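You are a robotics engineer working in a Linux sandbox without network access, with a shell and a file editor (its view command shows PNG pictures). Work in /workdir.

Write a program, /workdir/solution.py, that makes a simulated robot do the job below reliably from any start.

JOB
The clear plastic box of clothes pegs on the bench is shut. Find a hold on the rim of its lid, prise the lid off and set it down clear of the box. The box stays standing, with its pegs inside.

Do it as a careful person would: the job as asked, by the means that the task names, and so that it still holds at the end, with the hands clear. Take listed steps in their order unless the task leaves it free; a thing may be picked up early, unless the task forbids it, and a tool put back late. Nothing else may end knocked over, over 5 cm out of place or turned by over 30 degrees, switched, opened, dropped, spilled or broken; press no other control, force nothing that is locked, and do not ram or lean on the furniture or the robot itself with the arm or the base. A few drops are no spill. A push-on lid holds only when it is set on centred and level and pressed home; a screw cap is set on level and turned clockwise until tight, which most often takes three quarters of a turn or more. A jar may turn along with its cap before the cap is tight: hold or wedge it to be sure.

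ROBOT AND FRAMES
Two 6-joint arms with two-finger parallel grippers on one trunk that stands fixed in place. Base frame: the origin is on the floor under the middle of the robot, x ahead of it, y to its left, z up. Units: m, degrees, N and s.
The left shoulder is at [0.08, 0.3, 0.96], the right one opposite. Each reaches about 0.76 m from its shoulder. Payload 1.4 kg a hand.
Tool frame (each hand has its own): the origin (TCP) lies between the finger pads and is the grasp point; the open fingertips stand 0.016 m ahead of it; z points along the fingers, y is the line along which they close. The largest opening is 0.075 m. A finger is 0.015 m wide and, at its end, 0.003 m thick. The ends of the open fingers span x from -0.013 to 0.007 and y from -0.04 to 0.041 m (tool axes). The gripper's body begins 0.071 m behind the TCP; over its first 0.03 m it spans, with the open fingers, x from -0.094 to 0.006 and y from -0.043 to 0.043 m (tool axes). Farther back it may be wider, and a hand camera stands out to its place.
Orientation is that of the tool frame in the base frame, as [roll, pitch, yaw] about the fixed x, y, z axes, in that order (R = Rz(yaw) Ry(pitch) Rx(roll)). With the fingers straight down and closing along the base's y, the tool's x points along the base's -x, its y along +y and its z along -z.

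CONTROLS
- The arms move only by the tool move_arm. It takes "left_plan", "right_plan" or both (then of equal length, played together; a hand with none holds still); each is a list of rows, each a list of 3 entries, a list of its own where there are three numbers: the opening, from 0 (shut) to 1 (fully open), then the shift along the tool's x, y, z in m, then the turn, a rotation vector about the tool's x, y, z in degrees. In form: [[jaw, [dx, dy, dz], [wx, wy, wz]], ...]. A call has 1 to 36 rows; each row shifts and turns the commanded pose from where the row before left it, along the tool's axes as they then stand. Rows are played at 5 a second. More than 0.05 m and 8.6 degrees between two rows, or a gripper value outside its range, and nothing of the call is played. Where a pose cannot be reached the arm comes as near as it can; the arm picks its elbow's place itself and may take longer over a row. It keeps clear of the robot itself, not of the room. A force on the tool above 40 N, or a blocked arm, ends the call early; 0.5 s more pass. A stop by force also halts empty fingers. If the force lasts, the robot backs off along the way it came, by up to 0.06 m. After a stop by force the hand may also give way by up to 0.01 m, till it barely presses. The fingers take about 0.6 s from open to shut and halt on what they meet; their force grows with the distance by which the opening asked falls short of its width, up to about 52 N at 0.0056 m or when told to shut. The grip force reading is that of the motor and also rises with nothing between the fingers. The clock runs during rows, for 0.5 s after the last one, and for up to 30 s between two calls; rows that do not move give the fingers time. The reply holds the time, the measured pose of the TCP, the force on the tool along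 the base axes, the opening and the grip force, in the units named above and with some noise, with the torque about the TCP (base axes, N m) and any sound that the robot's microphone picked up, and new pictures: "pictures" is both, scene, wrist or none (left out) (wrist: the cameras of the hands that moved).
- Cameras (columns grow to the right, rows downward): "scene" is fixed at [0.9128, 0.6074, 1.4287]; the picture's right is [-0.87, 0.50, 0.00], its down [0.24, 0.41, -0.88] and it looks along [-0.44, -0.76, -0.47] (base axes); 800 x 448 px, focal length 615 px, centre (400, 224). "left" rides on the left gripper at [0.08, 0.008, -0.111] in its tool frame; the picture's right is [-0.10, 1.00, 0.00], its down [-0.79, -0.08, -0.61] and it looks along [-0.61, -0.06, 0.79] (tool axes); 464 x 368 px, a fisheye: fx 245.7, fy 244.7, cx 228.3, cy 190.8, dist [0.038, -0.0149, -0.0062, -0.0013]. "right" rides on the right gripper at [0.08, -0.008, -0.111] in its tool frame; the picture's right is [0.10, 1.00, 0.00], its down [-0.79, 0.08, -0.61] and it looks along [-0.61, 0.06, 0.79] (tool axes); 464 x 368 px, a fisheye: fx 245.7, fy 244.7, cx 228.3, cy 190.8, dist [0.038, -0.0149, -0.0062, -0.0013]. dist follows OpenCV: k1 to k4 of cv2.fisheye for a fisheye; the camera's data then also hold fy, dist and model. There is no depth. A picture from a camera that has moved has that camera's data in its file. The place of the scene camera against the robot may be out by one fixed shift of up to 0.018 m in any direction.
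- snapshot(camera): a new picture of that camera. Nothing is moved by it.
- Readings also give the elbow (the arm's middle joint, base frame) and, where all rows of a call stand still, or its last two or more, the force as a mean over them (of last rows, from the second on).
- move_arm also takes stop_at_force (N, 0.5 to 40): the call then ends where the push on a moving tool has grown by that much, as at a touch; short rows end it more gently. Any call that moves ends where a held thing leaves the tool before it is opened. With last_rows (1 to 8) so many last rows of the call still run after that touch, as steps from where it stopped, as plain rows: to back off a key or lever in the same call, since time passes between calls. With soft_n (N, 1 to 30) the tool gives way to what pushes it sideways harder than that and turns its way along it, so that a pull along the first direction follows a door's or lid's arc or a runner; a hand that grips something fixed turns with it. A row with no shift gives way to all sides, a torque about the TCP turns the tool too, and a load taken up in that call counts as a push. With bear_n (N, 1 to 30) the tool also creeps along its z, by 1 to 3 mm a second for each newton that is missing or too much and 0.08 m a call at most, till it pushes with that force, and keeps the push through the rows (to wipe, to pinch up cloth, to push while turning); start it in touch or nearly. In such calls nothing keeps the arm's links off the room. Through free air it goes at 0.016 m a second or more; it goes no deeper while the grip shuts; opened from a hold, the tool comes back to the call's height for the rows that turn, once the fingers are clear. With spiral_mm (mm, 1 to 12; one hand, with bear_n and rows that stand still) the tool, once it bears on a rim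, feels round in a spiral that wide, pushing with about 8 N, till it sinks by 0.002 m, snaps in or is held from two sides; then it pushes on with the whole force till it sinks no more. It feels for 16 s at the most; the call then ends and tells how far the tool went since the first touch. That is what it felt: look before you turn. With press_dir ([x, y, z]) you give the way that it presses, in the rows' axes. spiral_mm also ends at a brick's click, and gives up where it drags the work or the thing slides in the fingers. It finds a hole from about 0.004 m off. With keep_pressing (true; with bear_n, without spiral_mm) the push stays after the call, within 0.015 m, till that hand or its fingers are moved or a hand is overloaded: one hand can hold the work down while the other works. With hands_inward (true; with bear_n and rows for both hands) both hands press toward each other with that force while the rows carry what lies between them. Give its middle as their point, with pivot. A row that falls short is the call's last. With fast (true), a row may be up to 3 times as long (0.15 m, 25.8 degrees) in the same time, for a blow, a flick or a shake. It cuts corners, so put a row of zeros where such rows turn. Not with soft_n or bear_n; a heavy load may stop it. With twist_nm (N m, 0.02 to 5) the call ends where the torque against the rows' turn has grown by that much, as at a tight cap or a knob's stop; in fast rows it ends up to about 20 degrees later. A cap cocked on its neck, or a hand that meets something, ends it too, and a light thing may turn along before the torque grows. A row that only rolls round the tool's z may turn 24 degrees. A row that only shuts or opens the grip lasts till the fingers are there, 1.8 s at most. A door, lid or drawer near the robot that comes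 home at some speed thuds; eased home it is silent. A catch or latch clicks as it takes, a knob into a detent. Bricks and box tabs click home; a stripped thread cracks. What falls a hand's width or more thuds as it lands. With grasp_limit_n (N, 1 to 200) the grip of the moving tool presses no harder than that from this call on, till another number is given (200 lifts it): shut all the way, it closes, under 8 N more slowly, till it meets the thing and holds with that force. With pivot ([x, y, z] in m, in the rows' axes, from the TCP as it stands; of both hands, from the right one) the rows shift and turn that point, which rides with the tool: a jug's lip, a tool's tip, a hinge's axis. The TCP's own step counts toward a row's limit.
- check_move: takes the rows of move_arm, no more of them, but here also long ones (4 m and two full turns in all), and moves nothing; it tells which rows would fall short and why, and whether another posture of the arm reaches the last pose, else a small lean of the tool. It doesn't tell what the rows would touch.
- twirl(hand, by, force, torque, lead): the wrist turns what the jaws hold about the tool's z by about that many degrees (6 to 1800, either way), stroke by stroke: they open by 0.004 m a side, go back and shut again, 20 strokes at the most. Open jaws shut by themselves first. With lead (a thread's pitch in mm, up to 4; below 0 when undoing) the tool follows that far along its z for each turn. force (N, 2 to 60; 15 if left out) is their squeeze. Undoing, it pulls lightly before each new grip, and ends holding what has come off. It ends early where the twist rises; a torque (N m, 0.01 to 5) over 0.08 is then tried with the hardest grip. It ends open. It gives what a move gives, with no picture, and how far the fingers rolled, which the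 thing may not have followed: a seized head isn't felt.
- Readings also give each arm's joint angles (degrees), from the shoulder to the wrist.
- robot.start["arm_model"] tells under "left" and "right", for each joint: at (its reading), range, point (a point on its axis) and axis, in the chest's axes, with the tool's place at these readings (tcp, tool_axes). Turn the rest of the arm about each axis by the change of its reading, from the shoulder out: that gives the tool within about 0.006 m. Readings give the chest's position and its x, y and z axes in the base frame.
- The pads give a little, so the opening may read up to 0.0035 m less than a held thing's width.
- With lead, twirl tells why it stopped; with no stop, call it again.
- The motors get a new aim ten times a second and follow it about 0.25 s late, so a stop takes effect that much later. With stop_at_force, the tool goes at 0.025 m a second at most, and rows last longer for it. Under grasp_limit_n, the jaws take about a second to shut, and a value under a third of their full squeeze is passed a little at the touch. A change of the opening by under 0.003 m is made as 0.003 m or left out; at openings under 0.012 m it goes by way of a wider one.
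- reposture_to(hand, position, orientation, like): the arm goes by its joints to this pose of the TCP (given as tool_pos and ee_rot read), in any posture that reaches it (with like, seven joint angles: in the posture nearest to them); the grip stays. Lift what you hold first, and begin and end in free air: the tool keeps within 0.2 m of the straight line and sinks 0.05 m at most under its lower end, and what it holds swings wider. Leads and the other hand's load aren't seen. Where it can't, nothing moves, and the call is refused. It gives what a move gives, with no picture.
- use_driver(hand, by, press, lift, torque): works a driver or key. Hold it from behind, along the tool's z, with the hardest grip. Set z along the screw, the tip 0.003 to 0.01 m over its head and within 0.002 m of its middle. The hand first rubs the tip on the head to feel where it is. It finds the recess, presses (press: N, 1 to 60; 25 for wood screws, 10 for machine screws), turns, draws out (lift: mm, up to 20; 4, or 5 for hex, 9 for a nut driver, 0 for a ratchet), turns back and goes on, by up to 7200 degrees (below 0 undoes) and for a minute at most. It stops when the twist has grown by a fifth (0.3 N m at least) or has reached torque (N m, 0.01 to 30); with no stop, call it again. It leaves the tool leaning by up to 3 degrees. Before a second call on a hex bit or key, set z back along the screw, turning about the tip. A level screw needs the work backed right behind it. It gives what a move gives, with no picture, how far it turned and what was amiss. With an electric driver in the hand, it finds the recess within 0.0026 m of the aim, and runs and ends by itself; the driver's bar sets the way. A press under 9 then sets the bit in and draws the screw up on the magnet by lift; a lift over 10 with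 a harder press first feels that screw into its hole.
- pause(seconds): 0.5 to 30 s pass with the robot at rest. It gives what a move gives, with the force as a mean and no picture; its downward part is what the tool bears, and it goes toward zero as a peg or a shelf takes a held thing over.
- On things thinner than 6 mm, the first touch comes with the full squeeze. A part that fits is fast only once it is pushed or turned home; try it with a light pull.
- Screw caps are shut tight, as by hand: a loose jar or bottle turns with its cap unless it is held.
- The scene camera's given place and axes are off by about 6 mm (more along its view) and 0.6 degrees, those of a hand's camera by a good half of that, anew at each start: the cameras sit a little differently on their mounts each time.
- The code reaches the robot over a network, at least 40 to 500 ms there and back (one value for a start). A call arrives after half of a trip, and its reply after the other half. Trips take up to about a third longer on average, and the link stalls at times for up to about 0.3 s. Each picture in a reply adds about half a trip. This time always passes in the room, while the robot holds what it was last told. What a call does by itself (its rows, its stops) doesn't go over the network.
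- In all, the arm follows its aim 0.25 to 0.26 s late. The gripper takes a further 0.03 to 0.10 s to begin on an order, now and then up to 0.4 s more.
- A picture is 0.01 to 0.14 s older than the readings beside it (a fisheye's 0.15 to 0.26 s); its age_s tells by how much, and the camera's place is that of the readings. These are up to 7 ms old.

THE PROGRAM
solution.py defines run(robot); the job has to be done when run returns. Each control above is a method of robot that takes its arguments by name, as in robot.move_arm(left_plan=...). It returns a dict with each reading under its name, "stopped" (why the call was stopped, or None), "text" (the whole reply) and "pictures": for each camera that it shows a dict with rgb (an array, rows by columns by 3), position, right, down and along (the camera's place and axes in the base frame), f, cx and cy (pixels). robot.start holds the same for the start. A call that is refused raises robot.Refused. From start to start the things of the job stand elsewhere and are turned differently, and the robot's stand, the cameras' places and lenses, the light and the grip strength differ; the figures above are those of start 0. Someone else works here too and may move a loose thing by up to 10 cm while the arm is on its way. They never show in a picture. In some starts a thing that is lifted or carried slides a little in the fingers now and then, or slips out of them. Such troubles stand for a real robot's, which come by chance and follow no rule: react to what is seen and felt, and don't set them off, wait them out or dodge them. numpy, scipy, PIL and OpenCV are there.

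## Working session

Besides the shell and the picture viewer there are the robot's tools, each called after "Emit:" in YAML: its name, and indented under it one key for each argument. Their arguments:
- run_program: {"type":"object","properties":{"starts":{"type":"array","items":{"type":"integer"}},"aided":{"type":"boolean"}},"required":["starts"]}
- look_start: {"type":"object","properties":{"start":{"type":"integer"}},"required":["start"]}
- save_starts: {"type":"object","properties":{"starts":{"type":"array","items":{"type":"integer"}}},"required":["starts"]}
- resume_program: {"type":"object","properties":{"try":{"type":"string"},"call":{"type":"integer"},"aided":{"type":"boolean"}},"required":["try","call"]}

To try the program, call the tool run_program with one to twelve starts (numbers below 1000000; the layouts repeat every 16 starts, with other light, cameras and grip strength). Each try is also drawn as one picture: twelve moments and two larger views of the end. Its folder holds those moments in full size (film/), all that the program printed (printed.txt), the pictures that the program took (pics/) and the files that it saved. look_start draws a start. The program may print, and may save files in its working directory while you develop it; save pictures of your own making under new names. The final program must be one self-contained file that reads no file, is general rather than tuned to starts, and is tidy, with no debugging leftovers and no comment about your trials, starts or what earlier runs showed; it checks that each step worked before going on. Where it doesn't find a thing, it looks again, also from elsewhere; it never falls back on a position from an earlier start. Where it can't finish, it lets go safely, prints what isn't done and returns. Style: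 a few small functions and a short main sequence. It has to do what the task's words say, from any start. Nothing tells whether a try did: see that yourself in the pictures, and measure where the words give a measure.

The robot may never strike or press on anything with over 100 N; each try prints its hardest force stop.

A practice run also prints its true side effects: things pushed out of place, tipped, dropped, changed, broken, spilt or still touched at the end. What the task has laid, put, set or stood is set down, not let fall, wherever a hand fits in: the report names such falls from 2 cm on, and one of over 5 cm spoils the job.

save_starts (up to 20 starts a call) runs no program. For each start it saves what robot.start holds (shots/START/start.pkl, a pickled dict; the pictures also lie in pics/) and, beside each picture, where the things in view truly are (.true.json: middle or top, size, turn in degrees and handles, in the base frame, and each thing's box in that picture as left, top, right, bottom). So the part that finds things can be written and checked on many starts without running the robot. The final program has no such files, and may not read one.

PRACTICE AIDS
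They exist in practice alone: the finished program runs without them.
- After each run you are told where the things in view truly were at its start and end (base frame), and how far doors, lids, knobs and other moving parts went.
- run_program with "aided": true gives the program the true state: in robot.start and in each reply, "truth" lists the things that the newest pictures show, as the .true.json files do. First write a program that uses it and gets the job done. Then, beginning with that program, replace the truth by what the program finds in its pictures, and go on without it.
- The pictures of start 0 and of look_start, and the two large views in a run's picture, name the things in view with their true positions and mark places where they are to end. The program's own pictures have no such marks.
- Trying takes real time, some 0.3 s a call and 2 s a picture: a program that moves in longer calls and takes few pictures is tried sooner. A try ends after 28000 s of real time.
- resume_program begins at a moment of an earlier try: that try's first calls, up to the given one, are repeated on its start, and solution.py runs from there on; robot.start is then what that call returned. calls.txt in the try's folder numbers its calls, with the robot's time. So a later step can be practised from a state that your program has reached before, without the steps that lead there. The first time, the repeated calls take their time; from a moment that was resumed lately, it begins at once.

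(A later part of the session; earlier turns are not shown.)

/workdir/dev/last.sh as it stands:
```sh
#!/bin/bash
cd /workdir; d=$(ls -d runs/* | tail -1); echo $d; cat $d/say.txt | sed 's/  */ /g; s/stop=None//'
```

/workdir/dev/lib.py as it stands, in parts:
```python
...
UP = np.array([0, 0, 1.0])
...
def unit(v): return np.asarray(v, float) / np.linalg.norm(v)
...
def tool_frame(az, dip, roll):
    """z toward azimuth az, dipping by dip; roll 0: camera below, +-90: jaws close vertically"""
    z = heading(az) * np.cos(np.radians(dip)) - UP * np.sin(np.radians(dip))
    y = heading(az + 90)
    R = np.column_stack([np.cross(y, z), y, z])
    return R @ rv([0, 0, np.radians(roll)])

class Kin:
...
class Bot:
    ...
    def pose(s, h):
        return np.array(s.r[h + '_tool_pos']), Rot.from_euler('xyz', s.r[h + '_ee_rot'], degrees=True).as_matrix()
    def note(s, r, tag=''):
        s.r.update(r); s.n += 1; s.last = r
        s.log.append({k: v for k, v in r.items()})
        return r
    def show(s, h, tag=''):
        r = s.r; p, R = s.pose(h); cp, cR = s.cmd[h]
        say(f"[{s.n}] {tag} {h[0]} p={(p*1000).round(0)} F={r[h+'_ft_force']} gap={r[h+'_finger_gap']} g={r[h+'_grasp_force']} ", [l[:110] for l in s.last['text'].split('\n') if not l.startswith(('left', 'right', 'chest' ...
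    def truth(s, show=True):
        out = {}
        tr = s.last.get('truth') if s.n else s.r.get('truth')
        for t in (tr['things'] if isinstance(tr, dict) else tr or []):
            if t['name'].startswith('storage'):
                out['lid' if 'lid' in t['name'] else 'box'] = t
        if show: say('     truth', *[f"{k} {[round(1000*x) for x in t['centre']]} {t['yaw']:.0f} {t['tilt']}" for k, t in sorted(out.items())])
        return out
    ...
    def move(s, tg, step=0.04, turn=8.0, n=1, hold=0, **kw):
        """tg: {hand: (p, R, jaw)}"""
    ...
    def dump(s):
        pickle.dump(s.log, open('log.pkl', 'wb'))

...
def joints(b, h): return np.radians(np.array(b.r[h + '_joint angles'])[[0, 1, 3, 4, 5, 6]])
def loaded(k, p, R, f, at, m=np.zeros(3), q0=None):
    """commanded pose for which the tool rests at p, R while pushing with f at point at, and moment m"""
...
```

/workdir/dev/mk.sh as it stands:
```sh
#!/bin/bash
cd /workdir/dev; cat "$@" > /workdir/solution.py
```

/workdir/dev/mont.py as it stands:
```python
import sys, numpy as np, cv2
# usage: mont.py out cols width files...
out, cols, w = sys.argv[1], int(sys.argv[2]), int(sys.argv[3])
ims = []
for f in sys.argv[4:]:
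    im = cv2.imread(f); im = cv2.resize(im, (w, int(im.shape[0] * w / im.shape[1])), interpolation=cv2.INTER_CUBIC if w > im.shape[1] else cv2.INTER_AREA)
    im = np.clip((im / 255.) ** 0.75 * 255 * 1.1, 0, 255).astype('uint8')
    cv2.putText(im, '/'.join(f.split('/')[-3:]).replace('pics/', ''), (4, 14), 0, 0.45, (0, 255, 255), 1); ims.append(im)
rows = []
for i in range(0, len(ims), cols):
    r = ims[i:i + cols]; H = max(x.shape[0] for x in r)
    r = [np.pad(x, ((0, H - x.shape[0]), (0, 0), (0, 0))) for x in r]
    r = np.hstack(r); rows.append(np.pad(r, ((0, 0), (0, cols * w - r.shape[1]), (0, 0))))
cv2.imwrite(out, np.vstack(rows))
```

Emit:
run_program:
  starts: [15]
  aided: true

```text
start 15: the program ran to its end; ended at 27 s after 12 calls; force stops 0; side effects: peg box was pushed out of place; peg box/cap is still touched; picture: runs/010_start15/film.png
truly, at the start (base frame, m): storage box middle [0.56, 0.026, 0.897], turned 0.0 degrees; peg jaw middle [0.509, 0.079, 0.844], turned to -0.0 degrees (shut 0.0, open 14.0); clothes peg middle [0.514, 0.075, 0.844], turned 93.0 degrees; peg jaw middle [0.533, 0.073, 0.844], turned to -0.0 degrees (shut 0.0, open 14.0); clothes peg middle [0.538, 0.069, 0.844], turned 91.0 degrees; peg jaw middle [0.557, 0.076, 0.844], turned to -0.0 degrees (shut 0.0, open 14.0); clothes peg middle [0.562, 0.072, 0.844], turned 89.0 degrees; peg jaw middle [0.581, 0.079, 0.844], turned to -0.0 degrees (shut 0.0, open 14.0); clothes peg middle [0.586, 0.075, 0.844], turned 87.0 degrees; peg jaw middle [0.508, -0.018, 0.844], turned to -0.0 degrees (shut 0.0, open 14.0); clothes peg middle [0.514, -0.023, 0.844], turned 87.0 degrees; peg jaw middle [0.605, 0.073, 0.844], turned to -0.0 degrees (shut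 0.0, open 14.0); clothes peg middle [0.61, 0.068, 0.844], turned 85.0 degrees; peg jaw middle [0.532, -0.016, 0.844], turned to -0.0 degrees (shut 0.0, open 14.0); clothes peg middle [0.538, -0.02, 0.844], turned 93.0 degrees; storage box lid middle [0.56, 0.026, 0.96], turned 0.0 degrees
truly, at the end (base frame, m): storage box middle [0.53, -0.026, 0.898], turned -5.0 degrees; peg jaw middle [0.477, -0.064, 0.845], turned to -0.0 degrees (shut 0.0, open 14.0); clothes peg middle [0.481, -0.069, 0.845], turned 82.0 degrees; peg jaw middle [0.501, -0.064, 0.845], turned to -0.0 degrees (shut 0.0, open 14.0); clothes peg middle [0.506, -0.068, 0.845], turned 89.0 degrees; peg jaw middle [0.525, -0.063, 0.845], turned to -0.0 degrees (shut 0.0, open 14.0); peg jaw middle [0.486, 0.034, 0.846], turned to -0.0 degrees (shut 0.0, open 14.0); clothes peg middle [0.491, 0.03, 0.847], turned 88.0 degrees; clothes peg middle [0.53, -0.067, 0.845], turned 87.0 degrees; peg jaw middle [0.509, 0.026, 0.846], turned to -0.0 degrees (shut 0.0, open 14.0); clothes peg middle [0.514, 0.021, 0.846], turned 86.0 degrees; peg jaw middle [0.549, -0.071, 0.845], turned to -0.0 degrees (shut 0.0, open 14.0); peg jaw middle [0.534, 0.028, 0.846], turned to -0.0 degrees (shut 0.0, open 14.0); clothes peg middle [0.554, -0.076, 0.845], turned 84.0 degrees; clothes peg middle [0.539, 0.023, 0.846], turned 84.0 degrees; storage box lid middle [0.53, -0.027, 0.961], turned -5.0 degrees
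truly, parts that move: peg jaw turns from 0 (shut) to 14 (open) degrees: -0 at the start, -0 to -0 on the way, -0 at the end; peg jaw turns from 0 (shut) to 14 (open) degrees: -0 at the start, -0 to -0 on the way, -0 at the end; peg jaw turns from 0 (shut) to 14 (open) degrees: -0 at the start, -0 to -0 on the way, -0 at the end; peg jaw turns from 0 (shut) to 14 (open) degrees: -0 at the start, -0 to -0 on the way, -0 at the end; peg jaw turns from 0 (shut) to 14 (open) degrees: -0 at the start, -0 to -0 on the way, -0 at the end; peg jaw turns from 0 (shut) to 14 (open) degrees: -0 at the start, -0 to -0 on the way, -0 at the end; peg jaw turns from 0 (shut) to 14 (open) degrees: -0 at the start, -0 to -0 on the way, -0 at the end; peg jaw turns from 0 (shut) to 14 (open) degrees: -0 at the start, -0 to -0 on the way, -0 at the end
```

```bash
cd /workdir; dev/last.sh;  d=$(ls -d runs/* | tail -1); python3 dev/mont.py pics/v.png 3 464 $(ls $d/pics/*right.png | tail -1) $(ls $d/pics/*left.png | tail -1) $d/film/11*
```

```text
runs/010_start15
[3] in r p=[ 505. -102. 934.] F=[-1.8, -2.5, 1.1] gap=0.0083 g=0.1 
[3] l p=[473. 137. 959.] F=[-2.5, 1.9, 0.9] gap=0.0451 g=0.0 
 truth box [560, 26, 897] 0 0 lid [560, 26, 960] 0 0
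[4] pinch l p=[474. 136. 959.] F=[-1.1, 0.8, 1.0] gap=0.0131 g=55.4 
 truth box [560, 27, 898] 0 1 lid [561, 26, 961] 0 1
[5] N6 D0 gap0.0075 r p=[506. -98. 935.] F=[-3.4, -9.8, 1.7] gap=0.0085 g=0.8 
[5] l p=[473. 136. 957.] F=[-2.5, 6.1, 3.8] gap=0.0131 g=54.8 
 truth box [561, 28, 898] 0 1 lid [562, 28, 961] 0 1
[6] N14 D0 gap0.0075 r p=[504. -94. 935.] F=[-1.8, -14.9, 1.7] gap=0.0085 g=1.6 
[6] l p=[472. 134. 957.] F=[-2.7, 12.7, 1.3] gap=0.0131 g=54.9 
 truth box [561, 28, 898] 0 0 lid [562, 28, 960] 0 0
[7] N14 D2 gap0.0075 r p=[504. -94. 934.] F=[-1.1, -16.5, 4.9] gap=0.0087 g=2.4 
[8] N14 D4 gap0.0075 r p=[504. -94. 932.] F=[-0.3, -14.4, 3.3] gap=0.0087 g=2.9 
[9] N14 D6 gap0.0075 r p=[503. -93. 927.] F=[-0.4, -14.3, 5.2] gap=0.0074 g=0.1 
[10] N14 D8 gap0.0075 r p=[501. -92. 914.] F=[0.8, -13.9, 7.7] gap=0.0074 g=0.0 
[11] N14 D10 gap0.0075 r p=[493. -91. 887.] F=[1.4, -12.8, 6.5] gap=0.009 g=3.4 
[12] N14 D12 gap0.0075 r p=[428. -46. 827.] F=[-0.1, -0.8, 4.1] gap=0.0083 g=0.1 
```

View /workdir/pics/v.png

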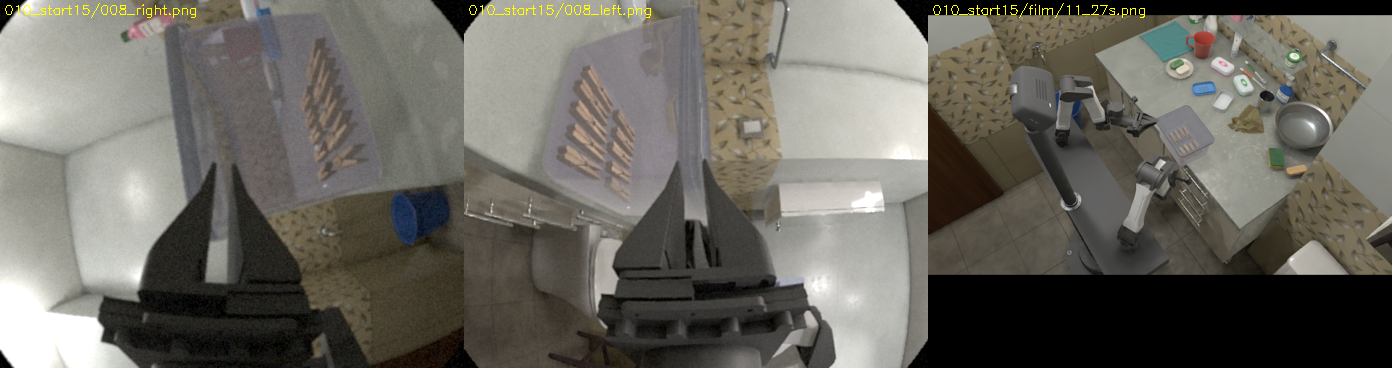

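```bash
cd /workdir/dev
cat > e9.py <<'E'
def run(robot):
    b = Bot(robot); A = 'right'; B = 'left'; b.jaw[B] = 0
    st = pickle.loads(ST) if 'arm_model' not in robot.start else robot.start
    kA, kB = Kin(st, A), Kin(st, B)
    Y = np.array([0, 1., 0]); X = np.array([1., 0, 0])
    RA = tool_frame(50, 0, -70)
    tipA = np.array([0.518, -0.071, 0.885])
    up = -RA[:, 1]
    def tcpA(gap): return tipA - RA @ [-0.007, 0, 0.016] + up * gap / 2
    b.move({A: (tcpA(0.055) - 0.025 * Y, RA, 0.055 / 0.075)}, step=0.02)
    b.move({A: (tcpA(0.055) - 0.003 * Y, RA, None)}, step=0.01, pictures='wrist'); b.show(A, 'in'); b.truth()
    pB, RB = b.pose(B)
    def sq(N, gap, U=0, pics='wrist', n=4):
        f = N * unit((pB - tipA) * [1, 1, 0])
        a = loaded(kA, tcpA(gap), RA, f + U * UP, tipA, q0=joints(b, A)); c = loaded(kB, pB, RB, -f - (2 + 0.35 * N) * UP, pB, q0=joints(b, B))
        b.move({A: (*a, gap / 0.075), B: (*c, 0)}, step=0.01, n=n, hold=2, pictures=pics); b.show(A, f'N{N} U{U} gap{gap} lean {np.degrees(np.arcsin(b.pose(A)[1][1,1])):.1f}')
        if pics != 'none': b.show(B); b.truth()
    sq(6, 0.055)
    sq(14, 0.055)
    sq(14, 0.065)
    for U in (0, 2, 4, 6, 8):
        sq(14, 0.075, U)
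    b.dump()
E
./mk.sh lib.py e9.py
```

```text
(no output)
```

Emit:
resume_program:
  try: "010_start15"
  call: 4
  aided: true

```text
start 15: the program ran to its end; ended at 29 s after 10 calls; force stops 0; side effects: peg box is still touched; peg box/cap is still touched; picture: runs/011_start15/film.png
truly, at the start (base frame, m): storage box middle [0.56, 0.026, 0.897], turned 0.0 degrees; peg jaw middle [0.509, 0.079, 0.844], turned to -0.0 degrees (shut 0.0, open 14.0); clothes peg middle [0.514, 0.075, 0.844], turned 93.0 degrees; peg jaw middle [0.533, 0.073, 0.844], turned to -0.0 degrees (shut 0.0, open 14.0); clothes peg middle [0.538, 0.069, 0.844], turned 91.0 degrees; peg jaw middle [0.557, 0.076, 0.844], turned to -0.0 degrees (shut 0.0, open 14.0); clothes peg middle [0.562, 0.072, 0.844], turned 89.0 degrees; peg jaw middle [0.581, 0.079, 0.844], turned to -0.0 degrees (shut 0.0, open 14.0); clothes peg middle [0.586, 0.075, 0.844], turned 87.0 degrees; peg jaw middle [0.508, -0.018, 0.844], turned to -0.0 degrees (shut 0.0, open 14.0); clothes peg middle [0.514, -0.023, 0.844], turned 87.0 degrees; peg jaw middle [0.605, 0.073, 0.844], turned to -0.0 degrees (shut 0.0, open 14.0); clothes peg middle [0.61, 0.068, 0.844], turned 85.0 degrees; peg jaw middle [0.532, -0.016, 0.844], turned to -0.0 degrees (shut 0.0, open 14.0); clothes peg middle [0.538, -0.02, 0.844], turned 93.0 degrees; storage box lid middle [0.56, 0.026, 0.96], turned 0.0 degrees
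truly, at the end (base frame, m): storage box middle [0.564, 0.031, 0.898], turned 1.0 degrees; clothes peg middle [0.518, -0.019, 0.845], turned 88.0 degrees; peg jaw middle [0.513, -0.014, 0.845], turned to -0.0 degrees (shut 0.0, open 14.0); peg jaw middle [0.536, -0.011, 0.845], turned to -0.0 degrees (shut 0.0, open 14.0); clothes peg middle [0.542, -0.015, 0.845], turned 94.0 degrees; peg jaw middle [0.56, -0.008, 0.845], turned to -0.0 degrees (shut 0.0, open 14.0); clothes peg middle [0.566, -0.012, 0.845], turned 92.0 degrees; peg jaw middle [0.585, -0.013, 0.845], turned to -0.0 degrees (shut 0.0, open 14.0); clothes peg middle [0.59, -0.018, 0.845], turned 90.0 degrees; peg jaw middle [0.511, 0.084, 0.846], turned to -0.0 degrees (shut 0.0, open 14.0); clothes peg middle [0.517, 0.08, 0.846], turned 94.0 degrees; storage box lid middle [0.564, 0.03, 0.961], turned 1.0 degrees; peg jaw middle [0.609, -0.01, 0.845], turned to -0.0 degrees (shut 0.0, open 14.0); peg jaw middle [0.535, 0.078, 0.846], turned to -0.0 degrees (shut 0.0, open 14.0); clothes peg middle [0.541, 0.074, 0.846], turned 92.0 degrees; clothes peg middle [0.615, -0.014, 0.845], turned 88.0 degrees
truly, parts that move: peg jaw turns from 0 (shut) to 14 (open) degrees: -0 at the start, -0 to -0 on the way, -0 at the end; peg jaw turns from 0 (shut) to 14 (open) degrees: -0 at the start, -0 to -0 on the way, -0 at the end; peg jaw turns from 0 (shut) to 14 (open) degrees: -0 at the start, -0 to -0 on the way, -0 at the end; peg jaw turns from 0 (shut) to 14 (open) degrees: -0 at the start, -0 to -0 on the way, -0 at the end; peg jaw turns from 0 (shut) to 14 (open) degrees: -0 at the start, -0 to -0 on the way, -0 at the end; peg jaw turns from 0 (shut) to 14 (open) degrees: -0 at the start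, -0 to -0 on the way, -0 at the end; peg jaw turns from 0 (shut) to 14 (open) degrees: -0 at the start, -0 to -0 on the way, -0 at the end; peg jaw turns from 0 (shut) to 14 (open) degrees: -0 at the start, -0 to -0 on the way, -0 at the end
```

```bash
cd /workdir; dev/last.sh;  d=$(ls -d runs/* | tail -1); python3 dev/mont.py pics/v.png 3 464 $(ls $d/pics/*right.png | tail -7 | sed -n '1p;3p;4p;5p;6p;7p')
```

```text
runs/011_start15
[2] in r p=[ 522. -100. 909.] F=[-2.4, -3.4, 2.0] gap=0.0545 g=0.1 
 truth box [562, 28, 898] 0 1 lid [562, 28, 961] 0 1
[3] N6 U0 gap0.055 lean 12.8 r p=[521. -96. 909.] F=[-2.4, -9.2, 3.9] gap=0.0543 g=0.1 
[3] l p=[473. 136. 958.] F=[-2.6, 6.1, 0.4] gap=0.0129 g=54.4 
 truth box [562, 29, 899] 0 1 lid [562, 28, 961] 0 1
[4] N14 U0 gap0.055 lean 12.6 r p=[520. -94. 909.] F=[-0.3, -15.4, 1.7] gap=0.0541 g=0.0 
[4] l p=[472. 133. 958.] F=[-3.0, 13.5, 6.7] gap=0.0129 g=54.9 
 truth box [562, 29, 899] 0 1 lid [562, 28, 961] 0 1
[5] N14 U0 gap0.065 lean 12.5 r p=[522. -94. 914.] F=[1.0, -13.2, -1.5] gap=0.0646 g=0.0 
[5] l p=[473. 134. 957.] F=[-3.7, 13.0, 7.3] gap=0.0129 g=55.1 
 truth box [563, 30, 898] 0 1 lid [563, 29, 961] 0 1
[6] N14 U0 gap0.075 lean 12.5 r p=[523. -94. 918.] F=[-0.9, -14.1, -0.5] gap=0.0743 g=0.1 
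[6] l p=[473. 134. 957.] F=[-3.9, 13.3, 6.6] gap=0.0129 g=55.3 
 truth box [563, 30, 898] 0 1 lid [563, 29, 961] 1 1
[7] N14 U2 gap0.075 lean 12.5 r p=[524. -94. 919.] F=[-1.5, -14.6, -0.9] gap=0.0743 g=0.2 
[7] l p=[473. 134. 957.] F=[-3.8, 13.9, 7.2] gap=0.0129 g=54.8 
 truth box [563, 30, 898] 1 1 lid [563, 30, 961] 1 1
LIMIT 5.568359087983699e-05 [ 18. 37. 136. -84. 58. -70.] [ 23. 36. 135. -90. 45. -67.]
[8] N14 U4 gap0.075 lean 12.4 r p=[524. -94. 920.] F=[-1.0, -13.2, -4.6] gap=0.0745 g=0.0 
[8] l p=[473. 134. 957.] F=[-3.1, 13.9, 6.8] gap=0.0129 g=55.6 
 truth box [563, 31, 898] 1 1 lid [563, 30, 961] 1 1
LIMIT 3.372575683101968e-05 [ 18. 37. 136. -84. 58. -70.] [ 23. 35. 135. -92. 45. -68.]
[9] N14 U6 gap0.075 lean 11.9 r p=[524. -94. 921.] F=[0.5, -13.4, -6.9] gap=0.0747 g=0.1 
[9] l p=[473. 134. 957.] F=[-3.4, 13.3, 6.8] gap=0.0129 g=54.4 
 truth box [563, 31, 898] 1 1 lid [563, 30, 961] 1 1
LIMIT 5.615944780314142e-05 [ 18. 37. 136. -84. 58. -70.] [ 23. 34. 134. -95. 45. -68.]
[10] N14 U8 gap0.075 lean 11.6 r p=[526. -94. 922.] F=[0.4, -14.3, -8.7] gap=0.0747 g=1.3 
[10] l p=[473. 135. 957.] F=[-2.9, 13.0, 6.4] gap=0.0129 g=55.1 
 truth box [564, 31, 898] 1 1 lid [564, 30, 961] 1 1
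```

View /workdir/pics/v.png

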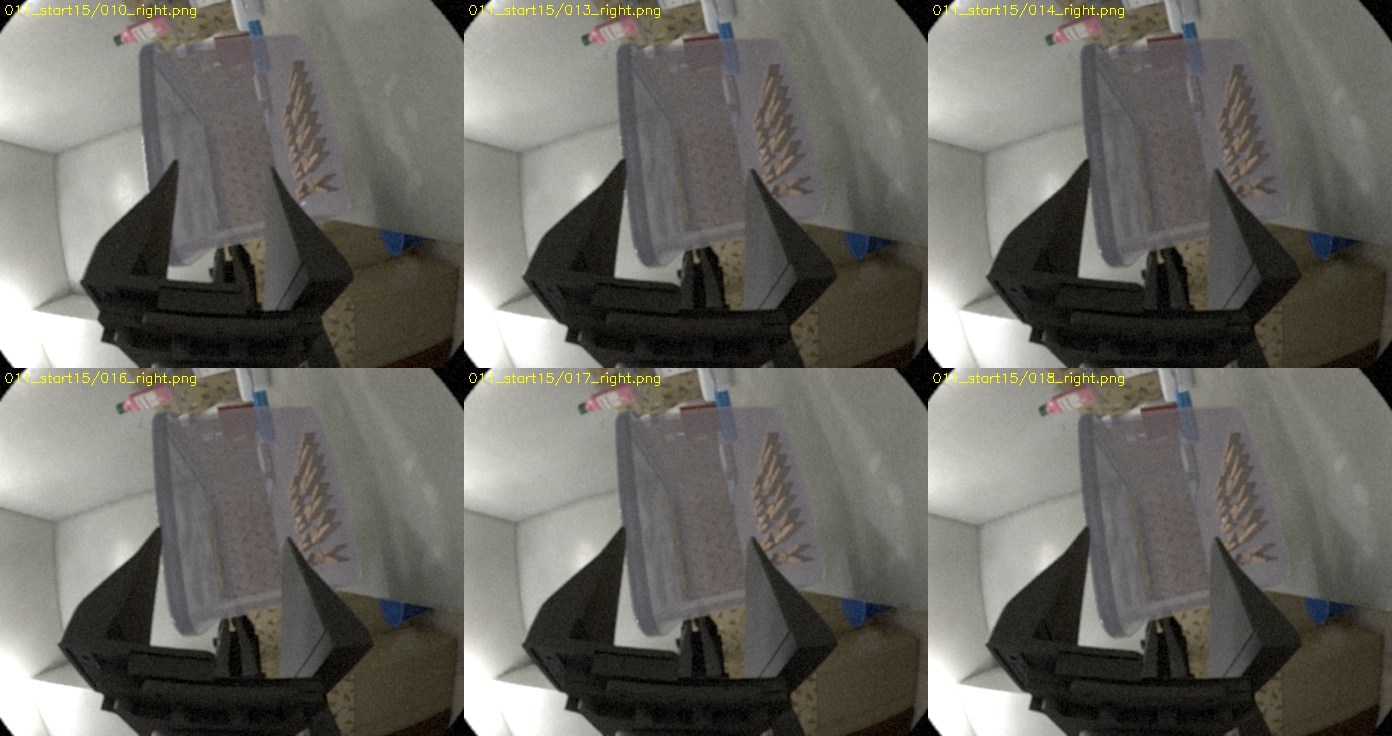

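```bash
cd /workdir/dev && sed -i 's/RA = tool_frame(50, 0, -70)/RA = tool_frame(50, 3, -80)/; s/for U in (0, 2, 4, 6, 8)/for U in (0, 3, 5, 7, 9)/' e9.py && ./mk.sh lib.py e9.py
```

```text
(no output)
```

Emit:
resume_program:
  try: "010_start15"
  call: 4
  aided: true

```text
start 15: the program ran to its end; ended at 29 s after 10 calls; force stops 0; side effects: peg box is still touched; peg box/cap is still touched; picture: runs/012_start15/film.png
truly, at the start (base frame, m): storage box middle [0.56, 0.026, 0.897], turned 0.0 degrees; peg jaw middle [0.509, 0.079, 0.844], turned to -0.0 degrees (shut 0.0, open 14.0); clothes peg middle [0.514, 0.075, 0.844], turned 93.0 degrees; peg jaw middle [0.533, 0.073, 0.844], turned to -0.0 degrees (shut 0.0, open 14.0); clothes peg middle [0.538, 0.069, 0.844], turned 91.0 degrees; peg jaw middle [0.557, 0.076, 0.844], turned to -0.0 degrees (shut 0.0, open 14.0); clothes peg middle [0.562, 0.072, 0.844], turned 89.0 degrees; peg jaw middle [0.581, 0.079, 0.844], turned to -0.0 degrees (shut 0.0, open 14.0); clothes peg middle [0.586, 0.075, 0.844], turned 87.0 degrees; peg jaw middle [0.508, -0.018, 0.844], turned to -0.0 degrees (shut 0.0, open 14.0); clothes peg middle [0.514, -0.023, 0.844], turned 87.0 degrees; peg jaw middle [0.605, 0.073, 0.844], turned to -0.0 degrees (shut 0.0, open 14.0); clothes peg middle [0.61, 0.068, 0.844], turned 85.0 degrees; peg jaw middle [0.532, -0.016, 0.844], turned to -0.0 degrees (shut 0.0, open 14.0); clothes peg middle [0.538, -0.02, 0.844], turned 93.0 degrees; storage box lid middle [0.56, 0.026, 0.96], turned 0.0 degrees
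truly, at the end (base frame, m): storage box middle [0.566, 0.032, 0.899], turned 2.0 degrees; clothes peg middle [0.521, -0.02, 0.847], turned 88.0 degrees; peg jaw middle [0.516, -0.015, 0.847], turned to -0.0 degrees (shut 0.0, open 14.0); peg jaw middle [0.539, -0.012, 0.847], turned to -0.0 degrees (shut 0.0, open 14.0); clothes peg middle [0.545, -0.016, 0.847], turned 95.0 degrees; peg jaw middle [0.563, -0.008, 0.847], turned to -0.0 degrees (shut 0.0, open 14.0); clothes peg middle [0.569, -0.012, 0.847], turned 93.0 degrees; peg jaw middle [0.588, -0.013, 0.847], turned to -0.0 degrees (shut 0.0, open 14.0); clothes peg middle [0.593, -0.018, 0.847], turned 91.0 degrees; peg jaw middle [0.513, 0.083, 0.845], turned to -0.0 degrees (shut 0.0, open 14.0); clothes peg middle [0.518, 0.079, 0.845], turned 95.0 degrees; peg jaw middle [0.612, -0.009, 0.847], turned to -0.0 degrees (shut 0.0, open 14.0); storage box lid middle [0.566, 0.034, 0.962], turned 2.0 degrees; peg jaw middle [0.537, 0.078, 0.845], turned to -0.0 degrees (shut 0.0, open 14.0); clothes peg middle [0.618, -0.014, 0.847], turned 89.0 degrees; clothes peg middle [0.543, 0.073, 0.845], turned 93.0 degrees
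truly, parts that move: peg jaw turns from 0 (shut) to 14 (open) degrees: -0 at the start, -0 to -0 on the way, -0 at the end; peg jaw turns from 0 (shut) to 14 (open) degrees: -0 at the start, -0 to -0 on the way, -0 at the end; peg jaw turns from 0 (shut) to 14 (open) degrees: -0 at the start, -0 to -0 on the way, -0 at the end; peg jaw turns from 0 (shut) to 14 (open) degrees: -0 at the start, -0 to -0 on the way, -0 at the end; peg jaw turns from 0 (shut) to 14 (open) degrees: -0 at the start, -0 to -0 on the way, -0 at the end; peg jaw turns from 0 (shut) to 14 (open) degrees: -0 at the start, -0 to -0 on the way, -0 at the end; peg jaw turns from 0 (shut) to 14 (open) degrees: -0 at the start, -0 to -0 on the way, -0 at the end; peg jaw turns from 0 (shut) to 14 (open) degrees: -0 at the start, -0 to -0 on the way, -0 at the end
```

```bash
cd /workdir; dev/last.sh | grep -v LIMIT;  d=$(ls -d runs/* | tail -1); python3 dev/mont.py pics/v.png 3 464 $(ls $d/pics/*right.png | tail -7 | sed -n '1p;3p;4p;5p;6p;7p')
```

```text
runs/012_start15
[2] in r p=[521. -98. 913.] F=[-2.9, -4.4, 2.5] gap=0.055 g=0.1 
 truth box [563, 30, 899] 1 1 lid [563, 30, 961] 1 1
[3] N6 U0 gap0.055 lean 5.0 r p=[521. -94. 914.] F=[-1.9, -8.3, 1.3] gap=0.055 g=0.1 
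[3] l p=[474. 138. 957.] F=[-2.0, 6.8, 2.4] gap=0.0131 g=54.4 
 truth box [563, 31, 898] 1 1 lid [564, 31, 961] 1 1
[4] N14 U0 gap0.055 lean 6.0 r p=[519. -91. 913.] F=[0.4, -14.5, -0.6] gap=0.055 g=0.8 
[4] l p=[473. 136. 955.] F=[-3.4, 13.0, 4.4] gap=0.0131 g=54.9 
 truth box [563, 31, 897] 1 0 lid [564, 31, 960] 1 0
[5] N14 U0 gap0.065 lean 5.8 r p=[518. -90. 908.] F=[1.5, -13.8, -3.1] gap=0.0651 g=0.7 
[5] l p=[473. 135. 955.] F=[-3.8, 12.6, 5.3] gap=0.0131 g=55.1 
 truth box [564, 32, 897] 1 0 lid [564, 32, 960] 1 0
[6] N14 U0 gap0.075 lean 6.1 r p=[516. -89. 903.] F=[-0.1, -14.3, -4.8] gap=0.075 g=0.1 
[6] l p=[473. 135. 954.] F=[-3.9, 12.6, 4.9] gap=0.0131 g=55.3 
 truth box [565, 32, 897] 1 0 lid [565, 32, 960] 1 0
[7] N14 U3 gap0.075 lean 6.2 r p=[517. -89. 905.] F=[0.5, -14.0, -7.1] gap=0.075 g=0.2 
[7] l p=[473. 136. 955.] F=[-3.9, 13.4, 5.1] gap=0.0131 g=54.8 
 truth box [565, 32, 897] 2 0 lid [565, 32, 960] 2 0
[8] N14 U5 gap0.075 lean 6.4 r p=[518. -89. 907.] F=[0.0, -13.2, -6.8] gap=0.0747 g=0.0 
[8] l p=[473. 136. 955.] F=[-3.3, 13.7, 4.8] gap=0.0131 g=55.6 
 truth box [565, 33, 898] 2 0 lid [565, 33, 961] 2 0
[9] N14 U7 gap0.075 lean 6.3 r p=[519. -89. 909.] F=[2.0, -13.5, -9.7] gap=0.0747 g=0.1 
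[9] l p=[473. 136. 955.] F=[-4.4, 13.4, 4.4] gap=0.0131 g=54.8 
 truth box [566, 33, 898] 2 1 lid [566, 33, 961] 2 1
[10] N14 U9 gap0.075 lean 6.0 r p=[519. -89. 911.] F=[0.9, -13.9, -10.9] gap=0.0747 g=0.0 
[10] l p=[473. 136. 954.] F=[-3.2, 13.0, 5.4] gap=0.0131 g=55.0 
 truth box [566, 33, 899] 2 1 lid [566, 34, 962] 2 1
```

View /workdir/pics/v.png

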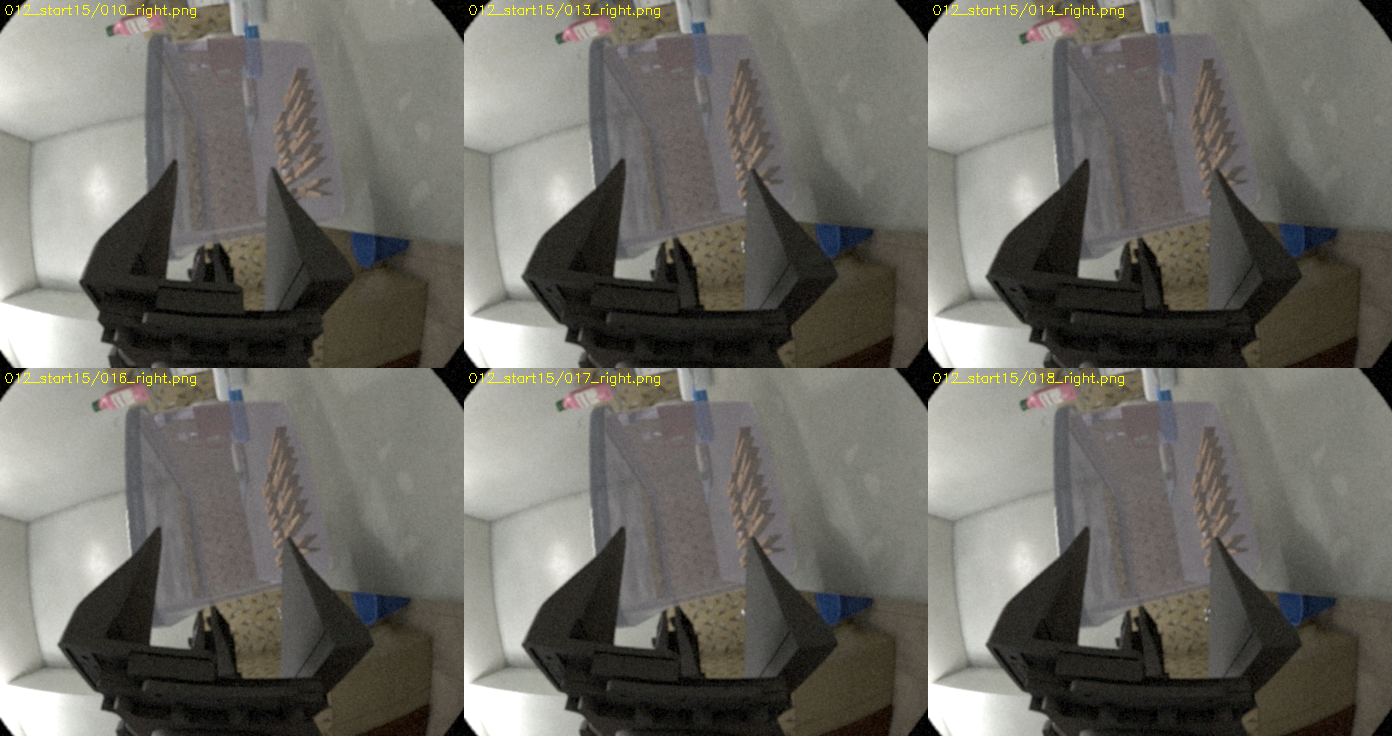

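```bash
cd /workdir/dev && python3 - <<'E'
s=open('e9.py').read()
s=s.replace("RA = tool_frame(50, 3, -80)","RA = tool_frame(48, 5, -71)")
i=s.index("    sq(6, 0.055)")
s=s[:i]+"""    sq(8, 0.055, pics='none')
    sq(24, 0.055)
    for U in (0, 5, 9, 12, 15):
        sq(24, 0.075, U)
    b.dump()
"""
open('e9.py','w').write(s)
E
./mk.sh lib.py e9.py
```

```text
(no output)
```

Emit:
resume_program:
  try: "010_start15"
  call: 4
  aided: true

```text
start 15: the program ran to its end; ended at 28 s after 9 calls; force stops 0; side effects: peg box is still touched; peg box/cap is still touched; picture: runs/013_start15/film.png
truly, at the start (base frame, m): storage box middle [0.56, 0.026, 0.897], turned 0.0 degrees; peg jaw middle [0.509, 0.079, 0.844], turned to -0.0 degrees (shut 0.0, open 14.0); clothes peg middle [0.514, 0.075, 0.844], turned 93.0 degrees; peg jaw middle [0.533, 0.073, 0.844], turned to -0.0 degrees (shut 0.0, open 14.0); clothes peg middle [0.538, 0.069, 0.844], turned 91.0 degrees; peg jaw middle [0.557, 0.076, 0.844], turned to -0.0 degrees (shut 0.0, open 14.0); clothes peg middle [0.562, 0.072, 0.844], turned 89.0 degrees; peg jaw middle [0.581, 0.079, 0.844], turned to -0.0 degrees (shut 0.0, open 14.0); clothes peg middle [0.586, 0.075, 0.844], turned 87.0 degrees; peg jaw middle [0.508, -0.018, 0.844], turned to -0.0 degrees (shut 0.0, open 14.0); clothes peg middle [0.514, -0.023, 0.844], turned 87.0 degrees; peg jaw middle [0.605, 0.073, 0.844], turned to -0.0 degrees (shut 0.0, open 14.0); clothes peg middle [0.61, 0.068, 0.844], turned 85.0 degrees; peg jaw middle [0.532, -0.016, 0.844], turned to -0.0 degrees (shut 0.0, open 14.0); clothes peg middle [0.538, -0.02, 0.844], turned 93.0 degrees; storage box lid middle [0.56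, 0.026, 0.96], turned 0.0 degrees
truly, at the end (base frame, m): storage box middle [0.563, 0.03, 0.899], turned 0.0 degrees; clothes peg middle [0.516, -0.02, 0.846], turned 87.0 degrees; peg jaw middle [0.511, -0.015, 0.846], turned to -0.0 degrees (shut 0.0, open 14.0); peg jaw middle [0.535, -0.012, 0.846], turned to -0.0 degrees (shut 0.0, open 14.0); clothes peg middle [0.54, -0.016, 0.846], turned 94.0 degrees; peg jaw middle [0.559, -0.009, 0.846], turned to -0.0 degrees (shut 0.0, open 14.0); clothes peg middle [0.565, -0.013, 0.846], turned 92.0 degrees; peg jaw middle [0.583, -0.015, 0.845], turned to -0.0 degrees (shut 0.0, open 14.0); clothes peg middle [0.589, -0.02, 0.846], turned 89.0 degrees; peg jaw middle [0.511, 0.084, 0.848], turned to -0.0 degrees (shut 0.0, open 14.0); peg jaw middle [0.608, -0.012, 0.845], turned to -0.0 degrees (shut 0.0, open 14.0); clothes peg middle [0.517, 0.079, 0.848], turned 93.0 degrees; clothes peg middle [0.613, -0.017, 0.845], turned 87.0 degrees; storage box lid middle [0.564, 0.029, 0.962], turned 0.0 degrees; peg jaw middle [0.536, 0.078, 0.847], turned to -0.0 degrees (shut 0.0, open 14.0); clothes peg middle [0.541, 0.073, 0.848], turned 91.0 degrees
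truly, parts that move: peg jaw turns from 0 (shut) to 14 (open) degrees: -0 at the start, -0 to -0 on the way, -0 at the end; peg jaw turns from 0 (shut) to 14 (open) degrees: -0 at the start, -0 to -0 on the way, -0 at the end; peg jaw turns from 0 (shut) to 14 (open) degrees: -0 at the start, -0 to -0 on the way, -0 at the end; peg jaw turns from 0 (shut) to 14 (open) degrees: -0 at the start, -0 to -0 on the way, -0 at the end; peg jaw turns from 0 (shut) to 14 (open) degrees: -0 at the start, -0 to -0 on the way, -0 at the end; peg jaw turns from 0 (shut) to 14 (open) degrees: -0 at the start, -0 to -0 on the way, -0 at the end; peg jaw turns from 0 (shut) to 14 (open) degrees: -0 at the start, -0 to -0 on the way, -0 at the end; peg jaw turns from 0 (shut) to 14 (open) degrees: -0 at the start, -0 to -0 on the way, -0 at the end
```

```bash
cd /workdir; dev/last.sh | grep -v LIMIT;  d=$(ls -d runs/* | tail -1); python3 dev/mont.py pics/v.png 3 464 $(ls $d/pics/*right.png | tail -6 | sed -n '1p;2p;4p;5p;6p') $(ls $d/pics/*left.png | tail -1)
```

```text
runs/013_start15
[2] in r p=[522. -98. 912.] F=[-3.1, -3.6, 2.8] gap=0.0545 g=0.1 
 truth box [562, 28, 898] 0 1 lid [562, 28, 961] 0 1
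[3] N8 U0 gap0.055 lean 8.4 r p=[520. -93. 901.] F=[-1.1, -8.8, 3.3] gap=0.0545 g=0.1 
[4] N24 U0 gap0.055 lean 7.7 r p=[515. -87. 897.] F=[1.3, -23.5, 0.0] gap=0.0545 g=0.0 
[4] l p=[473. 129. 958.] F=[-6.0, 20.2, 6.5] gap=0.0129 g=55.1 
 truth box [563, 28, 900] 0 2 lid [563, 26, 963] 0 2
[5] N24 U0 gap0.075 lean 8.1 r p=[514. -86. 898.] F=[3.0, -20.7, -5.3] gap=0.0741 g=0.1 
[5] l p=[473. 131. 957.] F=[-4.7, 21.9, 7.7] gap=0.0129 g=54.9 
 truth box [563, 29, 899] 0 1 lid [563, 28, 962] 0 1
[6] N24 U5 gap0.075 lean 8.2 r p=[515. -86. 901.] F=[1.6, -22.8, -9.2] gap=0.0743 g=0.1 
[6] l p=[473. 131. 956.] F=[-5.3, 22.2, 8.0] gap=0.0129 g=55.5 
 truth box [563, 29, 899] 0 1 lid [564, 28, 962] 0 1
[7] N24 U9 gap0.075 lean 8.3 r p=[516. -86. 903.] F=[1.4, -22.3, -13.4] gap=0.0745 g=0.1 
[7] l p=[473. 131. 957.] F=[-3.8, 22.1, 9.3] gap=0.0129 g=54.7 
 truth box [563, 29, 899] 0 1 lid [564, 28, 962] 0 1
[8] N24 U12 gap0.075 lean 8.4 r p=[516. -86. 905.] F=[1.1, -23.1, -14.3] gap=0.075 g=0.0 
[8] l p=[473. 131. 957.] F=[-4.3, 21.9, 8.3] gap=0.0129 g=55.0 
 truth box [563, 30, 899] 0 1 lid [564, 29, 962] 0 1
[9] N24 U15 gap0.075 lean 8.4 r p=[516. -86. 905.] F=[1.7, -23.5, -15.5] gap=0.075 g=0.0 
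[9] l p=[473. 131. 957.] F=[-4.4, 21.1, 7.4] gap=0.0129 g=55.7 
 truth box [563, 30, 899] 0 1 lid [564, 29, 962] 0 1
```

View /workdir/pics/v.png

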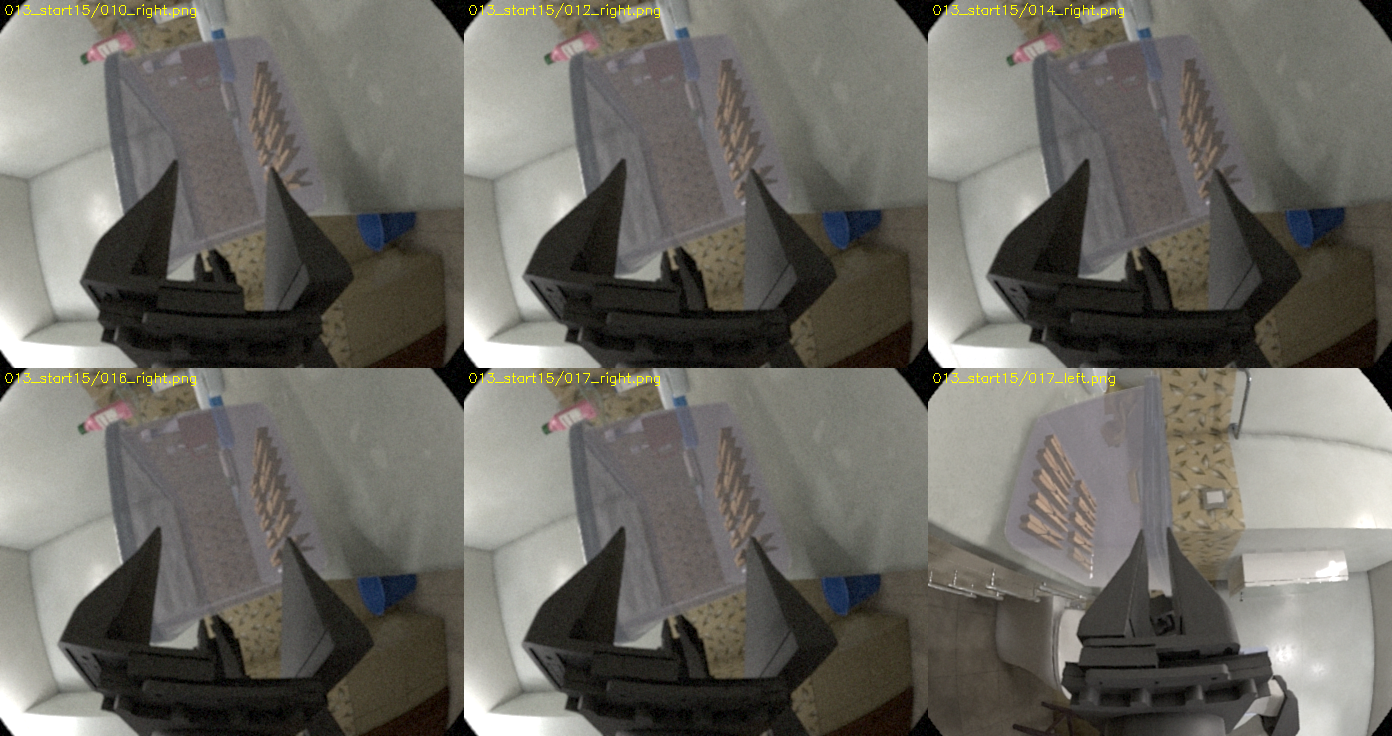

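```bash
cd /workdir/dev
cat > e10.py <<'E'
def run(robot):
    b = Bot(robot); A = 'right'; B = 'left'
    b.move({A: ([0.38, -0.3, 1.02], tool_frame(0, 50, 0), 1), B: ([0.38, 0.3, 1.02], tool_frame(0, 50, 0), 1.0)})
    b.move({A: ([0.52, -0.1, 1.12], tool_frame(30, 0, 0), 0.6), B: ([0.44, 0.16, 1.12], tool_frame(-45, 0, 90), 1)})
    for roll in (0, 90, -90, 45):
        R = tool_frame(30, 0, roll)
        b.move({A: (np.array([0.58, 0.06, 1.12]) + R[:, 0] * 0.02, R, 0.6 if roll else 0.6)}, hold=2)
        b.note(robot.snapshot(camera='left'))
    b.move({A: ([0.45, -0.3, 1.05], tool_frame(0, 40, 0), 0), B: ([0.38, 0.3, 1.02], tool_frame(0, 50, 0), 1.0)})
    b.dump()
E
./mk.sh lib.py e10.py
```

```text
(no output)
```

Emit:
run_program:
  starts: [13]

```text
start 13: the program ran to its end; ended at 25 s after 11 calls; force stops 0; side effects: none; picture: runs/014_start13/film.png
truly, at the start (base frame, m): storage box middle [0.597, 0.148, 0.897], turned 178.0 degrees; clothes peg middle [0.549, 0.196, 0.844], turned -95.0 degrees; peg jaw middle [0.554, 0.191, 0.844], turned to -0.0 degrees (shut 0.0, open 14.0); clothes peg middle [0.573, 0.198, 0.844], turned -93.0 degrees; peg jaw middle [0.578, 0.193, 0.844], turned to -0.0 degrees (shut 0.0, open 14.0); clothes peg middle [0.597, 0.191, 0.844], turned -91.0 degrees; peg jaw middle [0.602, 0.187, 0.844], turned to -0.0 degrees (shut 0.0, open 14.0); clothes peg middle [0.545, 0.108, 0.844], turned -97.0 degrees; clothes peg middle [0.621, 0.193, 0.844], turned -89.0 degrees; peg jaw middle [0.55, 0.102, 0.844], turned to -0.0 degrees (shut 0.0, open 14.0); peg jaw middle [0.627, 0.189, 0.844], turned to -0.0 degrees (shut 0.0, open 14.0); storage box lid middle [0.597, 0.148, 0.96], turned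 178.0 degrees; clothes peg middle [0.569, 0.1, 0.844], turned -95.0 degrees; clothes peg middle [0.645, 0.195, 0.844], turned -96.0 degrees; peg jaw middle [0.574, 0.095, 0.844], turned to -0.0 degrees (shut 0.0, open 14.0); peg jaw middle [0.65, 0.19, 0.844], turned to -0.0 degrees (shut 0.0, open 14.0)
truly, at the end (base frame, m): storage box middle [0.597, 0.148, 0.897], turned 178.0 degrees; clothes peg middle [0.549, 0.196, 0.844], turned -95.0 degrees; peg jaw middle [0.554, 0.191, 0.844], turned to -0.0 degrees (shut 0.0, open 14.0); storage box lid middle [0.597, 0.148, 0.96], turned 178.0 degrees; clothes peg middle [0.573, 0.198, 0.844], turned -93.0 degrees; peg jaw middle [0.578, 0.193, 0.844], turned to -0.0 degrees (shut 0.0, open 14.0); clothes peg middle [0.597, 0.191, 0.844], turned -91.0 degrees; peg jaw middle [0.602, 0.187, 0.844], turned to -0.0 degrees (shut 0.0, open 14.0); clothes peg middle [0.545, 0.108, 0.844], turned -97.0 degrees; peg jaw middle [0.55, 0.102, 0.844], turned to -0.0 degrees (shut 0.0, open 14.0); clothes peg middle [0.621, 0.193, 0.844], turned -89.0 degrees; peg jaw middle [0.627, 0.189, 0.844], turned to -0.0 degrees (shut 0.0, open 14.0); clothes peg middle [0.569, 0.1, 0.844], turned -95.0 degrees; peg jaw middle [0.574, 0.095, 0.844], turned to -0.0 degrees (shut 0.0, open 14.0); clothes peg middle [0.645, 0.195, 0.844], turned -96.0 degrees; clothes peg middle [0.593, 0.102, 0.844], turned -93.0 degrees
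truly, parts that move: peg jaw turns from 0 (shut) to 14 (open) degrees: -0 at the start, -0 to -0 on the way, -0 at the end; peg jaw turns from 0 (shut) to 14 (open) degrees: -0 at the start, -0 to -0 on the way, -0 at the end; peg jaw turns from 0 (shut) to 14 (open) degrees: -0 at the start, -0 to -0 on the way, -0 at the end; peg jaw turns from 0 (shut) to 14 (open) degrees: -0 at the start, -0 to -0 on the way, -0 at the end; peg jaw turns from 0 (shut) to 14 (open) degrees: -0 at the start, -0 to -0 on the way, -0 at the end; peg jaw turns from 0 (shut) to 14 (open) degrees: -0 at the start, -0 to -0 on the way, -0 at the end; peg jaw turns from 0 (shut) to 14 (open) degrees: -0 at the start, -0 to -0 on the way, -0 at the end; peg jaw turns from 0 (shut) to 14 (open) degrees: -0 at the start, -0 to -0 on the way, -0 at the end
```

```bash
cd /workdir; d=$(ls -d runs/* | tail -1); cd dev; python3 - $d <<'E'
from lib import *
import sys
L=pickle.load(open('../'+sys.argv[1]+'/log.pkl','rb'))
def proj(c,P):
    d=np.atleast_2d(P)-c['position']; x,y,z=d@c['right'],d@c['down'],d@c['along']
    r=np.hypot(x,y); t=np.arctan2(r,z); k=c['dist']; td=t*(1+k[0]*t**2+k[1]*t**4+k[2]*t**6+k[3]*t**8)
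    return np.c_[c['cx']+c['f']*td*x/r, c['cy']+c['fy']*td*y/r]
out=[]; last=None
for r in L:
    if 'right_tool_pos' in r: last=r
    if r.get('pictures'):
        c=r['pictures']['left']; p=np.array(last['right_tool_pos']); R=Rot.from_euler('xyz',last['right_ee_rot'],degrees=True).as_matrix()
        u=proj(c,p+R@[-0.02,0,-0.03])[0]; a,b_=int(u[0]-80),max(0,int(u[1]-80))
        im=np.clip((c['rgb']/255.)**0.5*1.2*255,0,255).astype('uint8'); im=np.pad(im,((0,100),(0,100),(0,0)))[b_:b_+160,a:a+160]
        im=cv2.resize(im,None,fx=4,fy=4,interpolation=cv2.INTER_CUBIC)
        g=last['right_finger_gap']/2
        for y in (-g,g):
            for z in np.arange(0.016,-0.08,-0.02):
                for x in np.arange(0.007,-0.06,-0.02):
                    v=(proj(c,p+R@[x,y,z])[0]-[a,b_]+.5)*4; cv2.circle(im,tuple(v.astype(int)),2,(255,0,0) if y>0 else (0,255,0),-1)
        out.append(np.rot90(im))
cv2.imwrite('../pics/v.png',np.vstack([np.hstack(out[:2]),np.hstack(out[2:])])[...,::-1])
E
```

```text
(no output)
```

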